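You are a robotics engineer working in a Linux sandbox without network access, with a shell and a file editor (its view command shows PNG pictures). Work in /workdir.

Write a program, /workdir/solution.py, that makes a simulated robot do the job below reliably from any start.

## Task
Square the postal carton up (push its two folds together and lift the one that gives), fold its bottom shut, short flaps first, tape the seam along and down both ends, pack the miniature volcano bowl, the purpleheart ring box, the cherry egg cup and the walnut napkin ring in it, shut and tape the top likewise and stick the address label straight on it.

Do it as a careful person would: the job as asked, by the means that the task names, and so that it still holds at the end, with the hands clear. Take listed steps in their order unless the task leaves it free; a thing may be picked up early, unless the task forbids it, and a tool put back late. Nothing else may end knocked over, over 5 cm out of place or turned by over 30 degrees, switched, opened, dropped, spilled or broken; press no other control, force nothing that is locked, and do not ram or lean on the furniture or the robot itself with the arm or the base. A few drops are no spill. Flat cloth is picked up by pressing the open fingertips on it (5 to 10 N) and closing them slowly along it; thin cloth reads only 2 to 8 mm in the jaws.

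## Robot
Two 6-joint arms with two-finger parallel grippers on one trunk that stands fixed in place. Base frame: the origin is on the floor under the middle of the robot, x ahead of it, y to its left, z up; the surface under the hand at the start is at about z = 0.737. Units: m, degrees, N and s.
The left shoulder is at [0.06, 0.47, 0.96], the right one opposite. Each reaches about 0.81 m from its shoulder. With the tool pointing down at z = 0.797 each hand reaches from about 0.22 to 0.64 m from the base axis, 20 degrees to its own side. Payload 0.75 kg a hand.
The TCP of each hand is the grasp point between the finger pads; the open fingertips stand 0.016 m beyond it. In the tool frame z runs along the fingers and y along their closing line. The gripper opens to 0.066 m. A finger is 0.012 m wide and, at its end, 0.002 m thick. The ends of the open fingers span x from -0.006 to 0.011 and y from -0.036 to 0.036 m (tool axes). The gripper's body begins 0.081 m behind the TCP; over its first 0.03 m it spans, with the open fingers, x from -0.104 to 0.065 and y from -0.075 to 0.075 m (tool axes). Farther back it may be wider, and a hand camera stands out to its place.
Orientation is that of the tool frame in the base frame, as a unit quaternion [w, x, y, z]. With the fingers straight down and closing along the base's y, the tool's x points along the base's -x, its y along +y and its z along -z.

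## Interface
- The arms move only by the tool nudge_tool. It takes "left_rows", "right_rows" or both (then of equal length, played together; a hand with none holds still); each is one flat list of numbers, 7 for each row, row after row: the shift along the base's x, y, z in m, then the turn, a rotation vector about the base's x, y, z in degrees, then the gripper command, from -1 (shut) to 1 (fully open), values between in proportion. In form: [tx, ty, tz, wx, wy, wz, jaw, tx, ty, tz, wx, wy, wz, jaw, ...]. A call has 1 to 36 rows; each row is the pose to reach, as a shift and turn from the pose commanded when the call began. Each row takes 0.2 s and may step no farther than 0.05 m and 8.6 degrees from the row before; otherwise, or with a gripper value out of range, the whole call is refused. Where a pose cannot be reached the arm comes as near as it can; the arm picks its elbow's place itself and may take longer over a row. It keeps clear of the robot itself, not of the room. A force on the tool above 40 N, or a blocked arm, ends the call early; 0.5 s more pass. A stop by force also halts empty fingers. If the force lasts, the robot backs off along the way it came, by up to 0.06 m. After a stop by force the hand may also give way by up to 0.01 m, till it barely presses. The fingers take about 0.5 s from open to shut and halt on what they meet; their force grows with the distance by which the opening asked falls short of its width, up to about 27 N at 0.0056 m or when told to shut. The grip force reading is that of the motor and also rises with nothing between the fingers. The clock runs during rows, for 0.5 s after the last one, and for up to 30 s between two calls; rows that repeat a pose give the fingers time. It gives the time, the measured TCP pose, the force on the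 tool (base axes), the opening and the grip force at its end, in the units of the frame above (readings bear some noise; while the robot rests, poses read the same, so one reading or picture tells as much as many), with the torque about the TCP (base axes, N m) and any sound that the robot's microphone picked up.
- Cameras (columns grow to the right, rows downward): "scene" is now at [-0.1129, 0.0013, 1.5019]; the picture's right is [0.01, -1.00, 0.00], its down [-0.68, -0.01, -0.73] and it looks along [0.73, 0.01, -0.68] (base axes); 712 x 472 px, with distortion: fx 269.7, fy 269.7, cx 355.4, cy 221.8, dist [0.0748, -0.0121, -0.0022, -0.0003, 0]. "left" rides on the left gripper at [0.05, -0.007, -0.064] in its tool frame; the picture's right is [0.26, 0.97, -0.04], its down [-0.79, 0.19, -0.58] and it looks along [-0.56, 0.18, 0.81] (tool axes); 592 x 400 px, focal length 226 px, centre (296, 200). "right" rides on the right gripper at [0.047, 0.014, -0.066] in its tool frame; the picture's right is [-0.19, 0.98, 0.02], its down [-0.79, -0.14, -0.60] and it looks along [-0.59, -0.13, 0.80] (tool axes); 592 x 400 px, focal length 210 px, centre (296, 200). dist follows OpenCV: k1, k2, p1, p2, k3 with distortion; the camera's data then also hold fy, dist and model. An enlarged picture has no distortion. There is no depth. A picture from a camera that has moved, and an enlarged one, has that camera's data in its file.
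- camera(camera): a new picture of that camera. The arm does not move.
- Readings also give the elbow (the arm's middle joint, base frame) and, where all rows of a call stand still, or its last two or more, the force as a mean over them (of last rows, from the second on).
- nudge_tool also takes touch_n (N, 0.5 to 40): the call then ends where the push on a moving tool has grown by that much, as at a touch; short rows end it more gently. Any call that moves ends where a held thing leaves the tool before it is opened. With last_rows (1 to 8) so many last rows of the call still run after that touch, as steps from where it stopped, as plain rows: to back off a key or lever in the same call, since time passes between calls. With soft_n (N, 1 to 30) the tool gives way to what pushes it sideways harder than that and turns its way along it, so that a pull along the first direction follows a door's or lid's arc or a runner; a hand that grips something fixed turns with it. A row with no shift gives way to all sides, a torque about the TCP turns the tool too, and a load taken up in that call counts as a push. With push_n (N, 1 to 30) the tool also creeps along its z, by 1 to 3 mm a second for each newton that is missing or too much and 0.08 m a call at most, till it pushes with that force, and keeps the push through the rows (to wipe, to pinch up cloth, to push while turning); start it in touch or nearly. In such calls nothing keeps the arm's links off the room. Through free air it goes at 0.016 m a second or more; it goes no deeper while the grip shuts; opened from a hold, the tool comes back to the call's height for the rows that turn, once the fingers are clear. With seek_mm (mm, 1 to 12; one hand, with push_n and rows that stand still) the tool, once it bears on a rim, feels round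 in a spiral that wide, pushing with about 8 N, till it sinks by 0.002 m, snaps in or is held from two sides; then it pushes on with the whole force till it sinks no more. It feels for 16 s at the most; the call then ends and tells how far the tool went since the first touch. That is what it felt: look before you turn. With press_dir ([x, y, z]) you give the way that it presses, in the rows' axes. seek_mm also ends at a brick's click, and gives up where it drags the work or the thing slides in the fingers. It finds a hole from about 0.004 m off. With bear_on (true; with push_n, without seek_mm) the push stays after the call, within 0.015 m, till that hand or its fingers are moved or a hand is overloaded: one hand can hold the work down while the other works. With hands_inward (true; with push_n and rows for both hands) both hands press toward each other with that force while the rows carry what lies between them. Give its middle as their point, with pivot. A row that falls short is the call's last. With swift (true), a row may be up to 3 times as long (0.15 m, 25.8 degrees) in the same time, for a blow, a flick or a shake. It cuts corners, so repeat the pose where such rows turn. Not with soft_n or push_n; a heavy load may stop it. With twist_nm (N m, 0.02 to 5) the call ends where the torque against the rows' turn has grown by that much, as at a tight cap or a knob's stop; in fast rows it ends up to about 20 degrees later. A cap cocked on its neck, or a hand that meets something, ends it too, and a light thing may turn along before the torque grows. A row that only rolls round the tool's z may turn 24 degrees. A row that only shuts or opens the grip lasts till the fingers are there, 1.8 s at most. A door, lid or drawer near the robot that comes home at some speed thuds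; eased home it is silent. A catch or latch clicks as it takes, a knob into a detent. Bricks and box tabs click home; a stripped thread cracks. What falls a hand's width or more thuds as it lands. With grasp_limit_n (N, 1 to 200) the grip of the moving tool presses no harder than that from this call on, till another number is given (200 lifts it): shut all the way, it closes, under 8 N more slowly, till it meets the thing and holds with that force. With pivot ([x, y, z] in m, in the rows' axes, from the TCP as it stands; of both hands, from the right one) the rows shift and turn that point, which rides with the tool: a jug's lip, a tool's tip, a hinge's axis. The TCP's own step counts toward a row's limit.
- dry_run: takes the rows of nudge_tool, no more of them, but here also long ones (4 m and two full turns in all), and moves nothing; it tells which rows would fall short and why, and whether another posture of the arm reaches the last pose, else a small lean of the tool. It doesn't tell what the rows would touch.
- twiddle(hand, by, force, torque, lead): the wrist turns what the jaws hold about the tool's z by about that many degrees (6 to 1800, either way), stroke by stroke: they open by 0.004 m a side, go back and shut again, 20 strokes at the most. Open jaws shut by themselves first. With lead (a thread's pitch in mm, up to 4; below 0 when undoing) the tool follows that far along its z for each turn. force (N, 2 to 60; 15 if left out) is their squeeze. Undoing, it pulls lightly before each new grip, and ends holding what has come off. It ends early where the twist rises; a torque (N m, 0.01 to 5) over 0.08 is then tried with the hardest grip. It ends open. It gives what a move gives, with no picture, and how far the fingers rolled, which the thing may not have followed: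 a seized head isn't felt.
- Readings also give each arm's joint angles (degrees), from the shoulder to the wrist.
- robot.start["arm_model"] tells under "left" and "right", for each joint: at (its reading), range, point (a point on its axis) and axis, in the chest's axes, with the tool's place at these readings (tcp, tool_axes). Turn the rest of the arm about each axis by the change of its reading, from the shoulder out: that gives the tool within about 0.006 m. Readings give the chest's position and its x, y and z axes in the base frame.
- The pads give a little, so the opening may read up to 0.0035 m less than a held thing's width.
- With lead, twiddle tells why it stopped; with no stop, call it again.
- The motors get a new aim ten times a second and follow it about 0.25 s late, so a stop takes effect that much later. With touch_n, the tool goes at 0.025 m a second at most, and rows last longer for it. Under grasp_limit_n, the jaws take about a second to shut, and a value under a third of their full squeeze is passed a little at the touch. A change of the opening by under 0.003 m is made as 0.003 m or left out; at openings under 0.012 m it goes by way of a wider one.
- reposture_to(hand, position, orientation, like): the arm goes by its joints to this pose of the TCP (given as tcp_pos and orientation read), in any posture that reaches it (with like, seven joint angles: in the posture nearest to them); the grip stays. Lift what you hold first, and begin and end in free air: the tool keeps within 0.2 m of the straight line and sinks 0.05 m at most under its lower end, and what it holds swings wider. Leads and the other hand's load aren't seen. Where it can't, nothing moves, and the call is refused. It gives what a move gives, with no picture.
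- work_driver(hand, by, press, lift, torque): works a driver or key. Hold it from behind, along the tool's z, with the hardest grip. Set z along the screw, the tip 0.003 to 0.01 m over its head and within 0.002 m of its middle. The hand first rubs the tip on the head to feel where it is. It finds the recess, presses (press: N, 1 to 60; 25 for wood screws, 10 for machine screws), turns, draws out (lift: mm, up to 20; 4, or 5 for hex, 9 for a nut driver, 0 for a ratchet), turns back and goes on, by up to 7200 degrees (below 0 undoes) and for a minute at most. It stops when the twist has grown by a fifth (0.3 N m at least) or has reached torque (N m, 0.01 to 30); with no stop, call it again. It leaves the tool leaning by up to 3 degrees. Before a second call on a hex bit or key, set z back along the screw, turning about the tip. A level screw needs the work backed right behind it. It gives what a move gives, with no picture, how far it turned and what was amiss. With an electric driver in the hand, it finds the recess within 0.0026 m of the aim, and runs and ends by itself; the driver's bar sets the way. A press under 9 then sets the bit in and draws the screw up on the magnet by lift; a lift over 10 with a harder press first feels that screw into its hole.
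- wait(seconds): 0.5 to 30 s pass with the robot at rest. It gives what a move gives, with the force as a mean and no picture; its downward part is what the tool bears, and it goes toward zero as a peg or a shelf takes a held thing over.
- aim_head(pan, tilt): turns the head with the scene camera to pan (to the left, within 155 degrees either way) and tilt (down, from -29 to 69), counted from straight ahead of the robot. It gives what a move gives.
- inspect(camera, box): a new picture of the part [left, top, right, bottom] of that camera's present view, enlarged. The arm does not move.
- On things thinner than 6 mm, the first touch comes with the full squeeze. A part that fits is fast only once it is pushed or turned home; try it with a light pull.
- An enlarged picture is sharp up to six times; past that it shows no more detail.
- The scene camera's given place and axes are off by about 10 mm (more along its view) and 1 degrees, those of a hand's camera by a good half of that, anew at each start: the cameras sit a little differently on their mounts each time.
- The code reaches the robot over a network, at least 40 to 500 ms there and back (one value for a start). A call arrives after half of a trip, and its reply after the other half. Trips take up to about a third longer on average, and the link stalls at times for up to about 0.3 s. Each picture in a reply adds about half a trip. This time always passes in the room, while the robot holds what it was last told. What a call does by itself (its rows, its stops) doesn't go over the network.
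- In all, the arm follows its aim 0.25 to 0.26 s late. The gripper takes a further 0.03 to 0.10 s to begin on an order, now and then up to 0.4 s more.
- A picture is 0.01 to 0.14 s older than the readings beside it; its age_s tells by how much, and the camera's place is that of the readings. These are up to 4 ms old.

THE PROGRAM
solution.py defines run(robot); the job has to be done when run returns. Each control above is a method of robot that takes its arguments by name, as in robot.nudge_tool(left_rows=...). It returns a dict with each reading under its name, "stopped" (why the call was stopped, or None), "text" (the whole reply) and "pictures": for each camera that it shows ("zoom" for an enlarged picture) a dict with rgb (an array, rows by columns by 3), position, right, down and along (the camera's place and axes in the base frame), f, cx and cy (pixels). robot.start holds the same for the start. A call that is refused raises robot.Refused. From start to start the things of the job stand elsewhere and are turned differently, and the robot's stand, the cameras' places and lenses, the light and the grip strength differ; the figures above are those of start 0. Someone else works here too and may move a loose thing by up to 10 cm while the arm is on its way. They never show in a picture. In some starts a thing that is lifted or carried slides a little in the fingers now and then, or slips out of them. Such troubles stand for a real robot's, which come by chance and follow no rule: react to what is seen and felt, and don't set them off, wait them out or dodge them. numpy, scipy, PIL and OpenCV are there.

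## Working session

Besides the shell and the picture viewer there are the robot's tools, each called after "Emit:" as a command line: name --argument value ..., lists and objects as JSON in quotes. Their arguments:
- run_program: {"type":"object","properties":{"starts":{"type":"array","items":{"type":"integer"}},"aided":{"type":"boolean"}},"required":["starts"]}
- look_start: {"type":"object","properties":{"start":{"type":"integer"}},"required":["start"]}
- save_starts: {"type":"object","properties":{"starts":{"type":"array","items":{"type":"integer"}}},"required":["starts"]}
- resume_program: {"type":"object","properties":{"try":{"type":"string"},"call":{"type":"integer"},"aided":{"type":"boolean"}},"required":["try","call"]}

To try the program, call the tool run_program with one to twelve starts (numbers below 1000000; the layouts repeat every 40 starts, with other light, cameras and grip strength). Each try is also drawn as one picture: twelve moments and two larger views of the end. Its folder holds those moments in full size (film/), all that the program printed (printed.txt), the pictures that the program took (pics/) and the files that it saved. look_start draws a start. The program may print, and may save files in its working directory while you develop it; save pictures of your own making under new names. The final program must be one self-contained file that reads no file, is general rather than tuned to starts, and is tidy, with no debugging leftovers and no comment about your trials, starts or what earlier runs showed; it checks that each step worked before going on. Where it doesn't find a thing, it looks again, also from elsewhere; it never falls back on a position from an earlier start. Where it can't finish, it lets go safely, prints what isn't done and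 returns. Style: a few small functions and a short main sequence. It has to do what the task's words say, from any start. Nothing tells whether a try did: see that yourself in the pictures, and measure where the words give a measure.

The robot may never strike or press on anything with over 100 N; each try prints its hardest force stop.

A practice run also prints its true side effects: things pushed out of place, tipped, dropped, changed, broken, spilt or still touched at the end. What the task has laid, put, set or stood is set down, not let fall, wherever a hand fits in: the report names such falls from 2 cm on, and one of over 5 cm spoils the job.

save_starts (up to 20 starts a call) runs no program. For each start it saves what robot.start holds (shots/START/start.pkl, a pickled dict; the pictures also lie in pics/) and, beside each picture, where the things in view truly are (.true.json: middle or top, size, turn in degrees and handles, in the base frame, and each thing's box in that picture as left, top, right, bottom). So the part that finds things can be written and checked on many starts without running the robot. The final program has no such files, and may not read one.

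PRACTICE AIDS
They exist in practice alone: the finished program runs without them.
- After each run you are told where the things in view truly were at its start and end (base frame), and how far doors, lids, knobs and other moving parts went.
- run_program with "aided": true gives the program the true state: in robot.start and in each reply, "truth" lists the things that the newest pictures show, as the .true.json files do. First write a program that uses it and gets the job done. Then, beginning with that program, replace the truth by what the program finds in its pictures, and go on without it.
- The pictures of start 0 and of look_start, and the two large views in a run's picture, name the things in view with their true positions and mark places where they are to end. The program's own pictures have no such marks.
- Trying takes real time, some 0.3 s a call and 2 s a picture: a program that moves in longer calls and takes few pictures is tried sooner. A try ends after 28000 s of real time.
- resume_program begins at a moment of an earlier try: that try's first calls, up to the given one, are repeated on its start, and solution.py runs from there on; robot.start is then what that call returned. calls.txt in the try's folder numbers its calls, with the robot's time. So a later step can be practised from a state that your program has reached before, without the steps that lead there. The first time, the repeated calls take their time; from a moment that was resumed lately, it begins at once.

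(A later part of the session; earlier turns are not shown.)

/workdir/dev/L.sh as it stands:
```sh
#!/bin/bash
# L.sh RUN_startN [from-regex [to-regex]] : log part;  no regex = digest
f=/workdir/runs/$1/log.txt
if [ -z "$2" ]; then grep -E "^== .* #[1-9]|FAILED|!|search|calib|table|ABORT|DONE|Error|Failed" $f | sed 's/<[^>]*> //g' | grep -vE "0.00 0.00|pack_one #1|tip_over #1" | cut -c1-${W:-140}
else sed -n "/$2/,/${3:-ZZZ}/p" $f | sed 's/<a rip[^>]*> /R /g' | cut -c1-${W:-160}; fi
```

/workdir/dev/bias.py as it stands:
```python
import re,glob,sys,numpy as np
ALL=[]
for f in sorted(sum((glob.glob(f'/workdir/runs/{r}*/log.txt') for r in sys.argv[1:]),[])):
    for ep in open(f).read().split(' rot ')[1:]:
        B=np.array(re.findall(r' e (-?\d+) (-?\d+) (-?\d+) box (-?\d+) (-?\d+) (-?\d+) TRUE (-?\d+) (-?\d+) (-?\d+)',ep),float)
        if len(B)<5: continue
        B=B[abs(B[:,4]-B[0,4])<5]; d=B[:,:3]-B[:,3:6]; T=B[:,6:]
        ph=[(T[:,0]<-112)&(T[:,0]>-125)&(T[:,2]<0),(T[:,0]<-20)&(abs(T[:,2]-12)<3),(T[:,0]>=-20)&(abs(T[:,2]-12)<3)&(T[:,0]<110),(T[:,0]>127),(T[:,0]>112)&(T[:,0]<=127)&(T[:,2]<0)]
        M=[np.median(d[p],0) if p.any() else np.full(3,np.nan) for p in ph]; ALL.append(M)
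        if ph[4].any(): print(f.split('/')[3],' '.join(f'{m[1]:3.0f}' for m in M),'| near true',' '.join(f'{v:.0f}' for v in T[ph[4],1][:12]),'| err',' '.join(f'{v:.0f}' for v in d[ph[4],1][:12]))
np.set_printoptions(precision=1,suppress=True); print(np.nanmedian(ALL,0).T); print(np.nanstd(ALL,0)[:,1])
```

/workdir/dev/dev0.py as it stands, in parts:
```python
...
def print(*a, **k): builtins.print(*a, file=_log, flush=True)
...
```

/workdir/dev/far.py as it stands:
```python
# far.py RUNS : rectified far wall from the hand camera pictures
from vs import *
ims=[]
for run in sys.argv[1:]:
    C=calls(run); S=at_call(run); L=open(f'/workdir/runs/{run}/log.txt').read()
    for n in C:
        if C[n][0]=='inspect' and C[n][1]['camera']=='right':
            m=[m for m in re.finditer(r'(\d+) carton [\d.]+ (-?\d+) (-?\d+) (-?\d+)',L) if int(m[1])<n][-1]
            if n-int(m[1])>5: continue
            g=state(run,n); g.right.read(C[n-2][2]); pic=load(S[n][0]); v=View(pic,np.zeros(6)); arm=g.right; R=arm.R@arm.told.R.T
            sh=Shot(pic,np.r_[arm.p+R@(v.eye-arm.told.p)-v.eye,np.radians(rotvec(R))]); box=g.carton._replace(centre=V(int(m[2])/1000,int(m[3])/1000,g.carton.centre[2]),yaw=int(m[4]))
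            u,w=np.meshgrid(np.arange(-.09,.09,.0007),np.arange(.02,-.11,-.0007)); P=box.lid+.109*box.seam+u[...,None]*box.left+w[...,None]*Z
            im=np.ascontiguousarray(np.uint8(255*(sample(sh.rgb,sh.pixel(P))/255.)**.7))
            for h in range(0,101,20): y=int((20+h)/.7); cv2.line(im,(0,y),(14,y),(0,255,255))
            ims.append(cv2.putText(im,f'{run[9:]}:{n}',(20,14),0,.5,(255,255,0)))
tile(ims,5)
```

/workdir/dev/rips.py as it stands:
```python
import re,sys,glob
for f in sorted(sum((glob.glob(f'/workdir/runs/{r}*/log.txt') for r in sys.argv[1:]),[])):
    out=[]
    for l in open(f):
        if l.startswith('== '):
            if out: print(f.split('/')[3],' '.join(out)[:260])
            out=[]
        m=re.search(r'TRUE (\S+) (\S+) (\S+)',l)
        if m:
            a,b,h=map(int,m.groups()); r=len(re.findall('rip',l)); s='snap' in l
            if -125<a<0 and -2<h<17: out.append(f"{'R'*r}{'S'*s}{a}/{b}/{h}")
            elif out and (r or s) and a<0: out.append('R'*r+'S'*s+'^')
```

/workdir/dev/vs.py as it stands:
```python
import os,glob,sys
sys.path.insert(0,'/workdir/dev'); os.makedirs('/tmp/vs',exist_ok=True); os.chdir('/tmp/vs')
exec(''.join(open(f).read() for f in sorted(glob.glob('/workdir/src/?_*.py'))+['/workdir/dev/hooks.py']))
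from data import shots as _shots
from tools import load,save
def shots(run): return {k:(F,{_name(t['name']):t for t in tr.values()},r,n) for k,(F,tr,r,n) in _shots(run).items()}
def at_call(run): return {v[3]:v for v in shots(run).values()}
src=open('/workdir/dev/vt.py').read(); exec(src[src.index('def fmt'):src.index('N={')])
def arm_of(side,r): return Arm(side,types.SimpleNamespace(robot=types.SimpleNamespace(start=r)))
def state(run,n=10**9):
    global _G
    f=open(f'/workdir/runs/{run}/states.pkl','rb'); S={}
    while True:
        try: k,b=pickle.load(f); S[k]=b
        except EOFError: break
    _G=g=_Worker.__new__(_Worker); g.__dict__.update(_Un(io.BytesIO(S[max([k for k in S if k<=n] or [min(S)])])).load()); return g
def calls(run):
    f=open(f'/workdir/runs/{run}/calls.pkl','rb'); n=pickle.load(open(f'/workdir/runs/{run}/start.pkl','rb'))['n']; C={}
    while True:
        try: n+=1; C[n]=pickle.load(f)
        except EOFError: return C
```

View /workdir/pics/m.png

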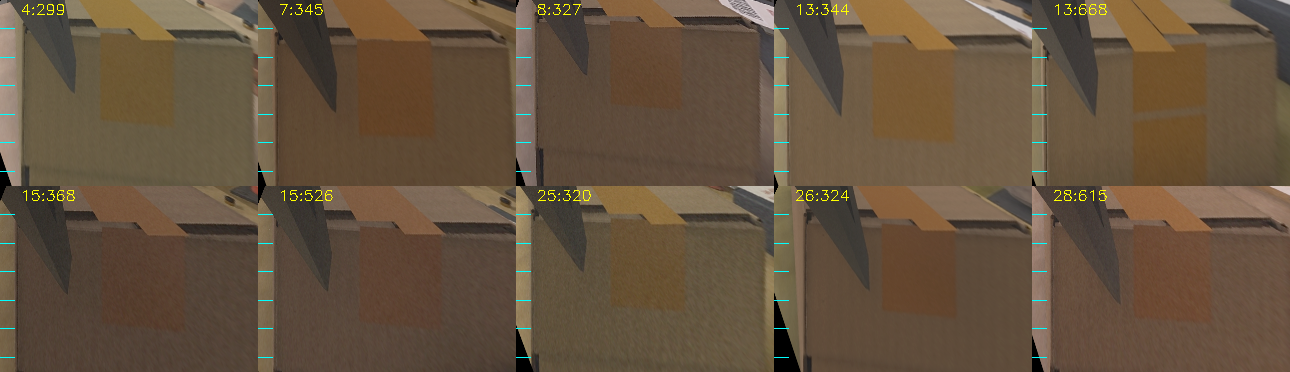

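```bash
cd /workdir; W=140 dev/L.sh 087_start28 "== 4 tape #1" "== 4 tape #2" | sed -E 's/ e [-0-9 ]+ box/ b/' | awk 'NR>3' | grep -vE "TRUE -1[01][0-9] -?[0-9]+ (2[0-9]|3[0-9]) " | cut -c1-110 | head -48; W=200 dev/L.sh 087_start26 "== 8 pack_one #0" "== 12 fold_long_flaps #2" | grep -vE "grip:|search|shift" | cut -c1-170
```

```text
  361 0.70 held 156 28 126 rot -3 -5 2 e 13 7 9
  365 carton 0.38 392 -102 -15 90 94 29 90 90 | e -4 -2 yaw 165 tilt 90 a 89 bb90 bf86 bl92 br93
  368 0.62 b 2 3 -2 TRUE -136 -8 27 miss 3 -2 3 lag 1 -0 3 fix -2 2 -2
  370 0.62 b 2 3 -2 TRUE -142 -2 -59 miss -0 2 -0 lag -4 2 -0 fix -2 -0 -2
<rip>   373 0.65 b 2 3 -2 TRUE -119 -11 -51 miss 0 -5 -0 lag 15 -6 1 fix 9 3 -2
<rip>   375 0.65 b 2 3 -2 TRUE -118 -4 -31 miss -0 2 -0 lag 5 -2 0 fix 12 2 -2
<rip>   377 0.66 b 1 3 -3 TRUE -119 -0 -11 miss -0 3 -0 lag 4 0 1 fix 15 -1 -2
  386 0.67 b 2 3 -2 TRUE -113 1 4 miss -15 6 -7 lag -13 7 -8 fix 21 -6 -4
  388 0.63 b 1 3 -2 TRUE -112 6 4 miss -35 11 -7 lag -25 12 -2 fix 45 -14 -5
  391 0.68 b 2 3 -2 TRUE -79 -4 24 miss 28 -1 -5 lag 0 -1 1 fix 22 -13 -2
<rip>   398 0.67 b 2 2 -2 TRUE -114 -2 5 miss -13 2 -6 lag -15 7 -4 fix 23 -12 -4
  400 0.63 b 2 3 -2 TRUE -111 2 5 miss -34 2 -6 lag -35 15 -1 fix 47 -13 -5
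  402 0.60 b -67 3 -2 TRUE -111 3 5 miss 13 5 -6 lag -39 14 -1 fix 38 -17 -6
  404 0.61 b -67 3 -2 TRUE -111 -6 5 miss -10 0 -6 lag -20 9 -0 fix 44 -17 -6
  406 0.58 b -106 2 -2 TRUE -112 -1 5 miss 7 3 -6 lag -32 11 -0 fix 40 -19 -6
  !! resync left -34 -16 -1
  415 0.68 b -107 2 -2 TRUE -138 -4 26 miss -0 -2 -2 lag -5 2 -0 fix 7 5 2
  418 0.69 b -95 1 -2 TRUE -122 0 -5 miss -3 3 -15 lag -4 7 -14 fix 9 3 -8
<rip>   420 0.63 b -89 2 -2 TRUE -121 8 -15 miss -37 10 -24 lag -23 13 -13 fix 35 -5 -17
  423 0.63 b -67 2 -2 TRUE -92 -13 16 miss 6 -10 -12 lag -3 -3 9 fix 31 3 -8
<rip>   425 0.62 b -58 2 -1 TRUE -71 -4 16 miss 20 -1 -11 lag 0 1 -1 fix 14 4 2
  427 0.65 b -59 1 -1 TRUE -80 -2 27 miss 13 1 -1 lag -1 2 0 fix 4 4 3
<rip>   430 0.67 b -59 1 -0 TRUE -73 -1 13 miss 10 2 2 lag 4 -3 2 fix -2 2 4
<rip>   432 0.66 b -59 2 -0 TRUE -53 -3 13 miss 1 0 2 lag 4 -2 0 fix -3 2 4
<rip>   434 0.66 b -59 1 -0 TRUE -23 -2 13 miss 2 0 2 lag 4 -2 0 fix -4 2 5
<rip>   436 0.65 b -59 1 -0 TRUE 8 -1 13 miss 1 2 2 lag 6 -0 0 fix -5 1 5
<rip>   438 0.65 b -59 1 -0 TRUE 35 -3 13 miss 2 1 3 lag 6 -0 -0 fix -6 0 5
<rip>   443 0.74 b -60 -22 -0 TRUE 62 -2 13 miss -11 33 18 lag -3 2 16 fix 3 -26 -9
  445 0.72 b -55 -14 -0 TRUE 68 -21 12 miss -13 -11 22 lag -4 3 17 fix 13 -17 -27
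  adopt 2 -9 3
<rip>   447 0.73 b -41 -22 -0 TRUE 77 -9 12 miss -13 21 3 lag -2 -0 19 fix 10 -17 -3
  450 0.72 b -49 -6 -0 TRUE 67 -39 12 miss -7 -44 30 lag -16 5 27 fix -1 14 -24
  453 0.67 b -46 -18 -0 TRUE 84 10 -3 miss -4 41 -8 lag -2 -4 30 fix 2 -19 -17
  455 0.70 b -44 0 -0 TRUE 88 -16 2 miss -5 -37 -5 lag -5 -3 22 fix 6 11 -13
  457 0.66 b -40 -15 -0 TRUE 87 31 1 miss -1 61 -9 lag -5 -1 18 fix 7 -37 -6
  460 0.72 b -31 -7 -0 TRUE 67 -29 13 miss -19 -35 11 lag -18 5 25 fix -6 -13 -14
<rip>   463 0.70 b -8 -11 -0 TRUE 99 -10 2 miss -24 6 -10 lag -2 -2 24 fix 13 -18 -6
  adopt -2 -3 -9
  465 0.57 b 6 -12 -0 TRUE 126 -12 2 miss -10 4 -19 lag -1 1 9 fix 8 -3 15
  467 0.50 b 11 -21 -0 TRUE 147 -9 16 miss 7 -1 -13 lag -2 1 7 fix 2 -3 26
  470 0.57 b -7 -12 -0 TRUE 110 -1 14 miss 4 25 6 lag -20 12 4 fix -12 -20 21
  473 0.63 b 5 10 -0 TRUE 114 -33 20 miss -27 -49 3 lag -4 3 6 fix 9 19 19
  475 0.42 b -2 1 -0 TRUE 136 43 19 miss 8 81 -11 lag -3 0 7 fix 3 -46 28
  adopt -3 -6 -11
  477 0.51 b 1 25 -0 TRUE 130 -32 42 miss 2 -32 -19 lag -4 4 7 fix -2 26 15
  480 0.55 b 0 2 -0 TRUE 95 20 46 miss -17 50 7 lag -19 9 5 fix -15 -9 10
  483 0.60 b 1 2 -0 TRUE 113 -43 52 miss -14 -29 -1 lag -5 5 8 fix -4 14 11
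  485 0.51 b 2 25 -0 TRUE 129 -20 52 miss 1 -19 -12 lag -2 4 6 fix -4 29 21
== 8 pack_one #0 call 371 t 689 cpu 66
  pack volcano bowl -900 -900 -265
  388 FAILED the egg cup is not in the hand @876: 425 -50 794 yaw -21 tilt 90 a 88 bl91 tf-18 | l -3 2 -2 F -0 2 1 g 0
  395 carton 0.52 399 -125 -21 88 -19 -0 -22 0 | e -2 -2 yaw -21 tilt 90 a 88 tb-23
== 8 pack_one #1 call 395 t 731 cpu 70
  pack egg cup 78 -900 -265
  in egg cup 11 34
  410 put: 433 -101 775 yaw -50 tilt 0 z 9 51 tip 430 -105 24 | r 2 -2 0 F 0 1 3 g 41
  414 carton 0.51 399 -125 -21 88 -19 -0 -22 1 | e -2 -2 yaw -21 tilt 90 a 88 tb-23
== 9 pack_one #0 call 414 t 761 cpu 72
  pack volcano bowl -900 -266
  427 put: 288 120 765 yaw -108 tilt 1 z -1 41 tip 289 120 11 | l -1 -0 -0 F 1 -0 3 g 41
  432 carton 0.52 399 -125 -21 88 -19 -0 -22 1 | e -2 -2 yaw -21 tilt 90 a 88 tb-23
== 9 pack_one #1 call 432 t 786 cpu 76
  pack ring box 79 -266
  in ring box 13 4
  445 put: 357 -143 779 yaw 47 tilt 2 z 13 56 tip 360 -144 22 | r 1 -1 1 F -1 1 4 g 40
  450 carton 0.52 402 -127 -20 88 -19 -0 -22 1 | e -2 -1 yaw -20 tilt 90 a 88 tb-23
== 10 pack_one #0 call 450 t 825 cpu 77
  pack volcano bowl -252
  462 put: 291 114 757 yaw 60 tilt 0 z 1 23 tip 290 110 5 | l 0 1 -0 F 0 -0 2 g 41
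  467 carton 0.52 402 -127 -20 88 -19 -0 -22 1 | e -2 -1 yaw -20 tilt 90 a 88 tb-23
== 10 pack_one #1 call 467 t 850 cpu 81
  pack volcano bowl 80
  in volcano bowl 7 32
  478 put: 374 -75 768 yaw 90 tilt 2 z 12 35 tip 375 -81 19 | r 0 3 4 F -1 1 4 g 39
  482 carton 0.52 406 -128 -21 88 -19 -0 -22 -0 | e -2 -2 yaw -21 tilt 90 a 88 tb-23
== 11 fold_short_flaps #0 call 482 t 881 cpu 83
  487 short: 439 -52 794 yaw -21 tilt 90 a 88 bb90 bf90 bl90 br90 tl155 tr131 | l 7 3 -1 F -3 4 3 g 24 | r 5 0 16 F -6 -6 20 g 34
  491 carton 0.61 412 -127 -22 88 -19 79 -22 90 | e -2 -2 yaw -21 tilt 90 a 88 tb-23 tr79
== 11 fold_short_flaps #1 call 491 t 912 cpu 85
  496 short: 446 -55 794 yaw -21 tilt 90 a 88 bb90 bf90 bl90 br90 tl156 tr132 | l 8 2 -2 F -2 3 3 g 24 | r 4 -1 13 F -3 -5 18 g 37
  500 carton 0.61 419 -130 -22 88 -19 80 -22 92 | e -1 -2 yaw -22 tilt 90 a 88 tb-23 tr79
== 12 fold_long_flaps #0 call 500 t 942 cpu 86
  506 long: 494 -19 794 yaw -32 tilt 90 a 87 bb90 bf90 bl90 tb-6 tf86 tl92 tr89 | l -3 -1 -5 F -0 -1 7 g 66 | r -4 -2 -8 F -11 -10 12 g 65
  509 carton 0.54 448 -77 -40 88 110 91 -6 91 | e ? yaw -40 tilt 90 a -1 tb-6 tr89
== 12 fold_long_flaps #1 call 509 t 971 cpu 88
  !! centre box 48 48 -40
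  510 FAILED a place is out of the left arm's reach @1132: 497 -14 794 yaw -40 tilt 90 a -1 tb-6
  516 carton 0.54 449 -77 -40 88 101 91 -6 92 | e ? yaw -40 tilt 90 a -1 tb-6
== 12 fold_long_flaps #2 call 516 t 979 cpu 89
```

```bash
cd /workdir
grep -E "^  (38[0-8]|shift egg)" runs/087_start26/log.txt | cut -c1-150; grep -B4 -A9 "477 FAILED" runs/087_start8/log.txt | cut -c1-150;  grep -B3 "383 FAILED" runs/087_start13/log.txt | cut -c1-200; grep -h "was moved" runs/08[2-7]*/log.txt | cut -c1-60 | sed 's/^ *[0-9]* //' | sort | uniq -c; cd dev; python3 - <<'EOF'
from vs import *
for r,a,b,s in(('087_start26',378,388,'left'),('087_start8',467,477,'left'),('087_start13',379,382,'right')):
    C=calls(r)
    for n in range(a,b):
        x=C[n][2]
        if s+'_tcp_pos' in x: print(n,C[n][0][:5],x['clock'],x[s+'_tcp_pos'],x[s+'_finger_gap'],x[s+'_grip_force'],x[s+'_contact_force'],C[n][1].get('grasp_limit_n'),x[s+'_joint angles'] if '13' in r else '',re.findall('heard.*',x['text']))
EOF
```

```text
  shift egg cup left 304 29 745 -> 290 160 745 0 -24 -24 -23 -23 -23 -22 -22 -21 -21 -20 -19 -18 ease 82 98 -1.00
  shift egg cup left 294 159 745 -> 290 100 745 0 -18 -13 -8 21 31 32 37 44 44 47 48 49 ease 100 100 -1.00
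  387 grip: 286 103 762 yaw -8 tilt 0 z -4 37 tip 291 161 11 | l -3 2 -2 F -0 2 1 g 0
  388 FAILED the egg cup is not in the hand @876: 425 -50 794 yaw -21 tilt 90 a 88 bl91 tf-18 | l -3 2 -2 F -0 2 1 g 0
  pack ring box -900
  shift ring box left 392 242 742 -> 290 100 742 0 42 43 44 48 49 49 50 50 50 50 50 50 ease 95 100 -1.00
  473 ring box 0.64 392 242 -8 | e -7 -3 yaw -89
  476 grip: 446 198 758 yaw -92 tilt 0 z -3 36 tip 389 242 9 | l -2 0 -3 F -0 1 2 g 0
  477 FAILED the ring box is not in the hand @876: 416 -40 791 yaw -10 tilt 90 a -1 bf90 tf-20 | l -2 0 -3 F -0 1 2 g 0
  483 carton 0.37 399 -119 -10 87 -20 1 -24 1 | e ? yaw -10 tilt 90 a -1 tb-24
== 10 pack_one #1 call 483 t 931 cpu 85
  search ring box 0.09 0.67
  486 ring box 0.60 439 195 -8 | e -7 -3 yaw -92
  pack ring box -900
  shift ring box left 439 195 742 -> 290 100 742 0 43 43 44 48 49 49 50 50 50 50 50 50 ease 100 100 -0.97
  489 ring box 0.57 439 195 -6 | e -7 -3 yaw -92
  492 grip: 445 195 758 yaw -91 tilt 0 z -3 36 tip 439 194 9 | l -0 -0 -3 F 1 0 3 g 43
  497 put: 298 102 761 yaw -91 tilt 1 z -1 39 tip 290 100 11 | l 0 0 -1 F 0 1 2 g 43
  pack volcano bowl -900 -900 -900 58
  in volcano bowl 7 31
  ! 381 right hand out of reach, approached as far as the arm can: row 3 (row 3: the arm would meet the robot's body; short by 0.006 m and
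  383 FAILED a move was cut short @872: 433 -49 790 yaw -16 tilt 90 a 87 bf90 bl90 tf-18 | r 1 1 -0 F 2 8 0 g 66
      1 <run_path>.Failed: the egg cup was moved
      1 FAILED the egg cup was moved @1010: 340 -54 743 yaw -7
      1 FAILED the napkin ring was moved @1010: 333 -54 743 ya
      1 FAILED the ring box was moved @1010: 333 -129 743 yaw 
      1 FAILED the ring box was moved @1010: 333 -54 743 yaw -
      1 FAILED the ring box was moved @1012: 359 -61 740 yaw -
379 nudge 703.4 [0.314, 0.4274, 1.0154] 0.0658 0.0 [3.8, -1.5, 0.3] None  []
380 nudge 704.4 [0.2976, 0.4496, 1.0272] 0.0658 0.0 [3.4, -0.6, 2.0] None  []
383 nudge 710.0 [0.3125, 0.1871, 0.8757] 0.0658 0.0 [-3.0, 3.4, -0.2] None  []
384 nudge 711.0 [0.2941, 0.1585, 0.8553] 0.0658 0.0 [-2.9, 2.6, 1.2] None  []
385 nudge 712.1 [0.2933, 0.1611, 0.8193] 0.0658 0.1 [0.2, -0.3, 2.4] None  []
386 nudge 717.4 [0.2898, 0.1629, 0.7719] 0.0 25.8 [-0.2, 2.0, 0.9] 15  []
467 nudge 903.4 [0.3062, 0.4591, 1.0284] 0.053 0.1 [3.7, -1.5, 0.7] None  []
468 nudge 906.3 [0.3062, 0.4591, 1.0284] 0.053 0.0 [3.2, -1.9, 0.9] None  []
472 nudge 913.3 [0.4003, 0.2365, 0.8487] 0.066 0.1 [-1.9, 2.3, 1.1] None  []
474 nudge 914.8 [0.3978, 0.2368, 0.8125] 0.066 0.0 [0.4, 0.1, 1.3] None  []
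475 nudge 920.4 [0.3925, 0.2349, 0.7638] 0.0 20.4 [-0.5, 0.6, 1.5] 15  []
380 nudge 795.1 [0.2517, 0.1035, 0.8104] 0.066 0.1 [0.0, 2.1, 2.3] None [76.8, 52.4, 0.0, 56.9, -19.0, 58.6, 55.4] []
381 nudge 796.6 [0.2551, 0.1041, 0.7851] 0.066 0.0 [0.1, 2.4, 4.8] 15 [76.5, 54.7, 0.0, 57.7, -19.8, 55.1, 56.5] []
```

```bash
cd /workdir && wc -l src/* && cat src/a_core.py src/b_plan.py
```

```text
  241 src/a_core.py
  123 src/b_plan.py
  141 src/c_vision.py
  250 src/d_things.py
  121 src/e_items.py
  294 src/f_carton.py
  222 src/g_tape.py
   88 src/h_label.py
   66 src/i_job.py
 1546 total
"""Square a postal carton up, shut and tape its bottom, pack it, shut and tape its top, and label it."""
import re
from collections import namedtuple
from contextlib import suppress
from functools import partial
from itertools import islice, product, takewhile

import cv2
import numpy as np
from numpy.linalg import norm
from scipy.optimize import least_squares
from scipy.spatial import ConvexHull
from scipy.spatial.transform import Rotation as Rot

X, Y, Z = np.eye(3)
SIDE = {"left": 1.0, "right": -1.0}


class Failed(Exception):
    """A step of the job could not be done."""


def unit(v):
    v = np.asarray(v, float)
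    return v / norm(v)


def turn(axis, degrees):
    return Rot.from_rotvec(unit(axis) * np.radians(degrees)).as_matrix()


def rotvec(R):
    return np.degrees(Rot.from_matrix(R).as_rotvec())


def tool_axes(along, camera_side):
    """Tool orientation with the fingers along one vector and the camera toward the other."""
    z = unit(along)
    x = unit(camera_side - z * (z @ camera_side))
    return np.column_stack([x, np.cross(z, x), z])


DOWN = tool_axes(-Z, -X)
UPPER, FORE, HAND, KINK = 0.306, 0.300, 0.200, 11.3


def joints(side, p, R):
    """Joint angles that put the TCP at this pose, or None if it is out of reach."""
    w = p - HAND * R[:, 2] - np.array([0.06, 0.47 * SIDE[side], 0.96])
    r, d = np.hypot(w[0], w[1]), norm(w)
    if d > UPPER + FORE - 1e-3:
        return None
    yaw = np.degrees(np.arctan2(w[1], w[0]))
    bend = np.degrees(np.arccos((d * d - UPPER ** 2 - FORE ** 2) / (2 * UPPER * FORE)))
    lean = np.degrees(np.arctan2(r, w[2]) - np.arccos((d * d + UPPER ** 2 - FORE ** 2) / (2 * UPPER * d)))
    F = turn(Z, yaw) @ turn(Y, lean + bend - 90)
    M = F.T @ R @ np.array([[0, 0, -1], [0, 1, 0], [1, 0, 0.]])
    a, b, c = Rot.from_matrix(M).as_euler("XYX", degrees=True)
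    s = -SIDE[side]
    return np.array([s * yaw, lean - KINK, 0, bend + KINK, s * a, b, s * c])


def tool_pose(side, q):
    """Pose of the TCP at these joint angles."""
    s = -SIDE[side]
    upper = turn(Z, s * q[0]) @ turn(Y, q[1] + KINK)
    fore = upper @ turn(Y, q[3] - KINK - 90)
    R = fore @ Rot.from_euler("XYX", [s * q[4], q[5], s * q[6]], degrees=True).as_matrix() @ np.array([[0, 0, 1], [0, 1, 0], [-1, 0, 0.]])
    return np.array([0.06, 0.47 * SIDE[side], 0.96]) + UPPER * upper[:, 2] + FORE * fore[:, 0] + HAND * R[:, 2], R


LOW = np.array([-175, -104, -999, 2, -175, -105, -175.])
HIGH = np.array([175, 70, 999, 178, 175, 126, 175.])
STIFFNESS = np.array([72, 210, 1, 210, 65, 100, 7.])
SAG = np.array([0, 2.2, 0, 2.0, 4.0, 2.0, 0])
FRICTION = np.array([0.25, 0.03, 0, 0.38, 0.2, 0.1, 0.35])
LOAD_FRICTION = np.array([0, 1.15, 0, 0.3, 0.5, 0.3, 0])
OPEN, SHUT, NO_PUSH = 1.0, -1.0, np.zeros(3)
Pose = namedtuple("Pose", "p R jaw push", defaults=(None, None, None, NO_PUSH))
Tool = namedtuple("Tool", "tip centre weight")
FINGERS = Tool(0.016 * Z, 0 * Z, 0.0)


def tip_at(point, R, jaw=None, push=NO_PUSH):
    """The pose that puts the fingertips at a point, pushing with a force."""
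    return Pose(point - 0.016 * R[:, 2], R, jaw, push)


def margin(q):
    """Degrees left to the nearest joint limit."""
    return -99.0 if q is None else float(min((q - LOW).min(), (HIGH - q).min()))


def blend(R0, R1, t):
    return Rot.from_rotvec(np.radians(rotvec(R1 @ R0.T)) * t).as_matrix() @ R0


def strides(a, b, step, swing):
    """How many rows it takes from one pose to another."""
    return max(1, int(np.ceil(max(norm(b.p - a.p) / step, norm(rotvec(b.R @ a.R.T)) / swing, norm(b.push - a.push) / 3))))


def between(a, b, count):
    return [Pose(a.p + (b.p - a.p) * t, blend(a.R, b.R, t), b.jaw, a.push + (b.push - a.push) * t)
            for t in np.arange(1, count + 1) / count]


class Arm:
    """One arm: where its hand is, the pose wanted of it, and the pose commanded to get there."""
    tool, error = FINGERS, np.zeros(10)

    def __init__(self, side, rig):
        self.side, self.rig, self.trim = side, rig, np.zeros((2, 7))
        self.read(rig.robot.start)
        self.rest(OPEN)

    def move(self, *poses, **options):
        self.rig.move(*({self: pose} for pose in poses), **options)

    def swing(self, pose):
        self.rig.swing(**{self.side: pose})

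    def pose(self, q):
        """The true pose at these joint readings. The arm's error is an offset for each joint and a shift of its shoulder."""
        p, R = tool_pose(self.side, q + self.error[:7])
        return Pose(p + self.error[7:], R)

    def angles(self, pose):
        q = joints(self.side, pose.p - self.error[7:], pose.R)
        return None if q is None else q - self.error[:7]

    def read(self, reply):
        s = self.side
        if s + "_tcp_pos" in reply:
            p, self.q, self.force = (np.array(reply[s + key], float) for key in ("_tcp_pos", "_joint angles", "_contact_force"))
            self.told, self.gap = Pose(p, Rot.from_quat(np.roll(reply[s + "_orientation"], -1)).as_matrix()), reply[s + "_finger_gap"]
            true, (p, R) = self.pose(self.q), tool_pose(s, self.q)
            self.p, self.R = self.told.p + true.p - p, true.R @ R.T @ self.told.R
            self.tip = self.p + 0.016 * self.R[:, 2]

    def command(self, pose):
        """The pose to command next so that the soft, sticky joints come to rest at the wanted one."""
        q = self.angles(pose)
        if q is None:
            return pose
        nudged = [self.pose(q + 0.01 * e) for e in np.eye(7)]
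        tip, mass, load = (np.degrees([n.p - pose.p + (n.R - pose.R) @ point for n in nudged]) / 0.01
                           for point in (self.tool.tip, -0.11 * Z, self.tool.centre))
        strain = np.degrees((tip @ pose.push + load[:, 2] * self.tool.weight) / STIFFNESS)
        self.way, self.last = np.clip(self.way + (q + 0.2 * strain - self.last) / 0.15, -1, 1), q + 0.2 * strain
        q = q + strain + SAG * mass[:, 2] + (FRICTION + LOAD_FRICTION * np.abs(mass[:, 2])) * self.way
        return Pose(*tool_pose(self.side, np.clip(q + (self.trim * self.shares()).sum(0), LOW + 0.3, HIGH - 0.3)), pose.jaw)

    def shares(self):
        return np.array([1 + self.way, 1 - self.way]) / 2

    def rest(self, jaw):
        """Aim at the pose that the arm is in."""
        self.goal, self.way, self.last = Pose(self.p, self.R, jaw), np.zeros(7), self.angles(self)
        self.last = self.q if self.last is None else self.last
        self.sent = self.command(self.goal)

    def learn(self):
        """After a move in free air, what is missing corrects later moves, mostly those the same way."""
        wanted, got = self.angles(self.goal), self.angles(self)
        if wanted is not None and got is not None and abs(got[5]) > 12:
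            self.trim = np.clip(self.trim + np.clip(wanted - got, -1, 1) * (0.25 + 0.5 * self.shares()), -2.5, 2.5)


class Rig:
    """The robot with its two arms."""

    def __init__(self, robot):
        self.robot = robot
        self.left, self.right = self.arms = Arm("left", self), Arm("right", self)

    def call(self, name, **arguments):
        reply = getattr(self.robot, name)(**arguments)
        self.left.read(reply)
        self.right.read(reply)
        return reply

    def move(self, *stops, step=0.03, swing=7.0, hold=0, free=False, **options):
        """Straight lines through stops, each a pose for both hands or a dict with that of one."""
        rows = {}
        for stop in stops:
            stop = stop if isinstance(stop, dict) else dict(zip(self.arms, stop))
            count = max(strides(rows.setdefault(arm, [arm.goal])[-1], pose, step, swing) for arm, pose in stop.items())
            for arm, pose in stop.items():
                rows[arm] += between(rows[arm][-1], pose, count)
        self.play({arm: r[1:] + r[-1:] * hold for arm, r in rows.items()}, free, options)

    def swing(self, left=None, right=None):
        """Through free air joint by joint, over whatever is in the way."""
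        ways = {arm: free_way(arm, pose, self.solids()) for arm, pose in zip(self.arms, (left, right))
                if pose and (strides(pose, arm.goal, 0.001, 1) > 1 or pose.jaw not in (None, arm.goal.jaw))}
        if ways:
            count = max(map(len, ways.values()))
            self.play({arm: way + way[-1:] * (count - len(way)) for arm, way in ways.items()}, True, {})

    def play(self, poses, free, options):
        rows = {arm: [(arm.goal, arm.sent)] for arm in poses}
        commands = {arm: [arm.command(pose) for pose in poses[arm]] for arm in poses}
        for i in range(len(next(iter(poses.values())))):
            count = max(strides(rows[arm][-1][1], commands[arm][i], 0.049, 8.4) for arm in poses)
            for arm in poses:
                rows[arm] += [(poses[arm][i], c) for c in between(rows[arm][-1][1], commands[arm][i], count)]
        rows = {arm: r[1:] for arm, r in rows.items()}
        while all(rows.values()):
            count = min(len(list(takewhile(lambda row: norm(rotvec(row[1].R @ arm.sent.R.T)) < 140, r[:36])))
                        for arm, r in rows.items())
            reply = self.call("nudge_tool", **options, **{
                arm.side + "_rows": [float(v) for _, c in r[:count] for v in (*(c.p - arm.sent.p), *rotvec(c.R @ arm.sent.R.T), c.jaw)]
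                for arm, r in rows.items()})
            slip = re.search(r"stopped in row (\d+).*left the tool", reply["text"])
            count = min(count, int(slip[1])) if slip else count
            for arm, r in rows.items():
                arm.goal, arm.sent = r[count - 1]
                rows[arm] = r[count:]
            if reply["stopped"] or "out of reach" in reply["text"]:
                for arm in rows:
                    self.stay(arm)
                if not slip or any(arm.goal.jaw == SHUT and arm.gap < 0.001 for arm in rows):
                    raise Failed("a thing slipped from the hand" if slip else "a move was cut short")
                return self.play({arm: [pose for pose, _ in r] for arm, r in rows.items()}, False, options)
        for arm in rows if free else ():
            if norm(arm.p - poses[arm][-1].p) > 0.022:
                log('  !! resync', arm.side, fmt(1000 * (arm.p - arm.goal.p)))  # dbg
                self.stay(arm)
                arm.move(poses[arm][-1])
            arm.learn()

    def stay(self, arm):
        """After a move that was cut short, aim at the pose that the arm has got to."""
        arm.rest(arm.goal.jaw)
        c = arm.sent
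        try:
            self.call("reposture_to", hand=arm.side, position=c.p.tolist(), like=arm.q.tolist(),
                      orientation=np.roll(Rot.from_matrix(c.R).as_quat(), 1).tolist())
        except self.robot.Refused:
            arm.sent = arm.told._replace(jaw=c.jaw)


Solid = namedtuple("Solid", "centre along half round top")
PLATFORM = Solid(np.zeros(3), X, (0.165, 0.7), 0.0, 0.835)
TABLE = Solid(np.zeros(3), X, (2, 2), 0.0, 0.75)
TABLE_BACK = Solid(np.array([0.89, 0, 0]), X, (0.2, 1), 0.0, 1.01)
FINGER = np.array([(x * s, y, z, r) for s in (1, -1) for x, y, z, r in (
    (4, 1, 14, 2), (7, 4, 0, 4.5), (9, 7, -15, 7.5), (11, 12, -35, 12), (13, 12, -58, 13))]) / 1000
BODY = np.array([(0, y, z, 18) for y in range(-60, 61, 30) for z in (-89, -118)] + [
    (0, 0, -150, 35), (0, 0, -195, 38), (-42, 0, -125, 18), (-88, 0, -120, 26), (52, 0, -78, 12)]) / 1000


def heading(degrees):
    return turn(Z, degrees) @ X


def bearing(v):
    return np.degrees(np.arctan2(v[1], v[0]))


def slope(u, degrees):
    """The direction that rises from a level one by so many degrees."""
    return np.cos(np.radians(degrees)) * u + np.sin(np.radians(degrees)) * Z


def axes(along):
    """Level axes: along, to its left, and up."""
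    return np.array([[along[0], -along[1], 0], [along[1], along[0], 0], [0, 0, 1]])


def balls(pose):
    """The hand as a set of balls: their centres and radii."""
    finger = FINGER + [0, (pose.jaw + 1) * 0.0165, 0, 0]
    both = np.vstack([finger, finger * [1, -1, 1, 1], BODY])
    return pose.p + both[:, :3] @ pose.R.T, both[:, 3]


def distance(points, solid):
    """How far points are from an upright block with rounded corners."""
    d = np.abs((points - solid.centre) @ axes(solid.along))[..., :2] - solid.half
    side = norm(np.maximum(d, 0), axis=-1) + np.minimum(d.max(-1), 0) - solid.round
    over = points[..., 2] - solid.top
    return np.hypot(np.maximum(side, 0), np.maximum(over, 0)) + np.minimum(np.maximum(side, over), 0)


def clearance(pose, solids):
    centres, radii = balls(pose)
    return min((distance(centres, solid) - radii).min() for solid in solids)


def ease(arm, poses, solids=()):
    """Above 0 if the arm reaches these poses and touches nothing; 1 with room to spare."""
    worst = 1.0
    for pose in poses:
        q = arm.angles(pose)
        if margin(q) < 0:
            return -9.0
        worst = min(worst, margin(q) / 10, (q[5] - 15) / 12, (165 - abs(q[4])) / 15, clearance(pose, [PLATFORM, *solids]) / 0.015)
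    return worst


def shifted(pose, by):
    return pose._replace(p=pose.p + by)


def above(pose, height=0.08):
    return shifted(pose, height * Z)._replace(push=NO_PUSH)


def moved(pose, R, about, to):
    """A pose that rides on a thing which turns about a point and takes that point to another."""
    return pose._replace(p=to + R @ (pose.p - about), R=R @ pose.R, push=R @ pose.push)


def finger_at(point, R, side, push=NO_PUSH, gap=0.066):
    """The pose that puts the tip of one open finger, that toward a side, at a point."""
    return tip_at(point - gap / 2 * R[:, 1] * np.sign(R[:, 1] @ side), R, gap / 0.033 - 1, push)


def gap(a, b):
    """The level gap from the outline of one block to another block."""
    edge = np.linspace(-1, 1, 13)
    outline = np.array([(*p, 0) for t in edge for s in (-1, 1) for p in ((t, s), (s, t))]) * [*a.half, 0]
    return distance(a.centre + outline @ axes(a.along).T, b._replace(top=9)).min() - a.round


def bounds(parts, yaw):
    """The upright block around some parts."""
    points = corners(parts) @ turn(Z, yaw)
    low, high = points.min(0), points.max(0)
    half = (high - low)[:2] / 2
    radius = half.min() if parts[0].shape[1] > 4 else 0.0
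    return Solid(turn(Z, yaw) @ (*low[:2] + half, low[2]), heading(yaw), half - radius, radius, high[2])


def free_way(arm, pose, solids):
    """The rows that take an arm to a pose by its joints, with the shoulder raised as far as the room asks."""
    q, jaw, solids = arm.angles(pose), arm.goal.jaw if pose.jaw is None else pose.jaw, [PLATFORM, TABLE, *solids]
    if margin(q) < 0:
        raise Failed(f"a place is out of the {arm.side} arm's reach")

    def leg(a, b):
        poses = [arm.pose(angles) for angles in np.linspace(a, b, 9)]
        count = max(strides(*pair, 0.04 / 8, 7.5 / 8) for pair in zip(poses, poses[1:]))
        return [arm.pose(angles)._replace(jaw=jaw) for angles in np.linspace(a, b, count + 1)[1:]]
    ends, ways = [(end.p, clearance(end, solids)) for end in (arm.goal, pose._replace(jaw=jaw))], []
    for lifts in sorted(product((0, 7, 15, 25), repeat=2), key=sum):
        stops = [arm.q, *(np.array([arm.q, q]) - np.outer(lifts, np.eye(7)[1])), q]
        way = [row for a, b in zip(stops, stops[1:]) if norm(a - b) > 0 for row in leg(a, b)] or [pose._replace(jaw=jaw)]
        lack = max(min(0.035, *(room + 0.15 * norm(row.p - p) for p, room in ends)) - clearance(row, solids) for row in way)
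        if lack < 0.004:
            return way
        ways.append((lack + sum(lifts) / 5000, way))
    log('  !! tight swing', arm.side, round(1000 * min(w[0] for w in ways)))  # dbg
    return min(ways, key=lambda way: way[0])[1]


def feel_down(arm, depth=0.02):
    """Lower a hand bit by bit until it bears on something; gives how far it went."""
    before, start = arm.force[2], arm.goal.p[2]
    while arm.force[2] < max(before, 0) + 5 and arm.goal.p[2] > start - depth:
        arm.move(shifted(arm.goal, -0.0025 * Z))
    return start - arm.goal.p[2]
```

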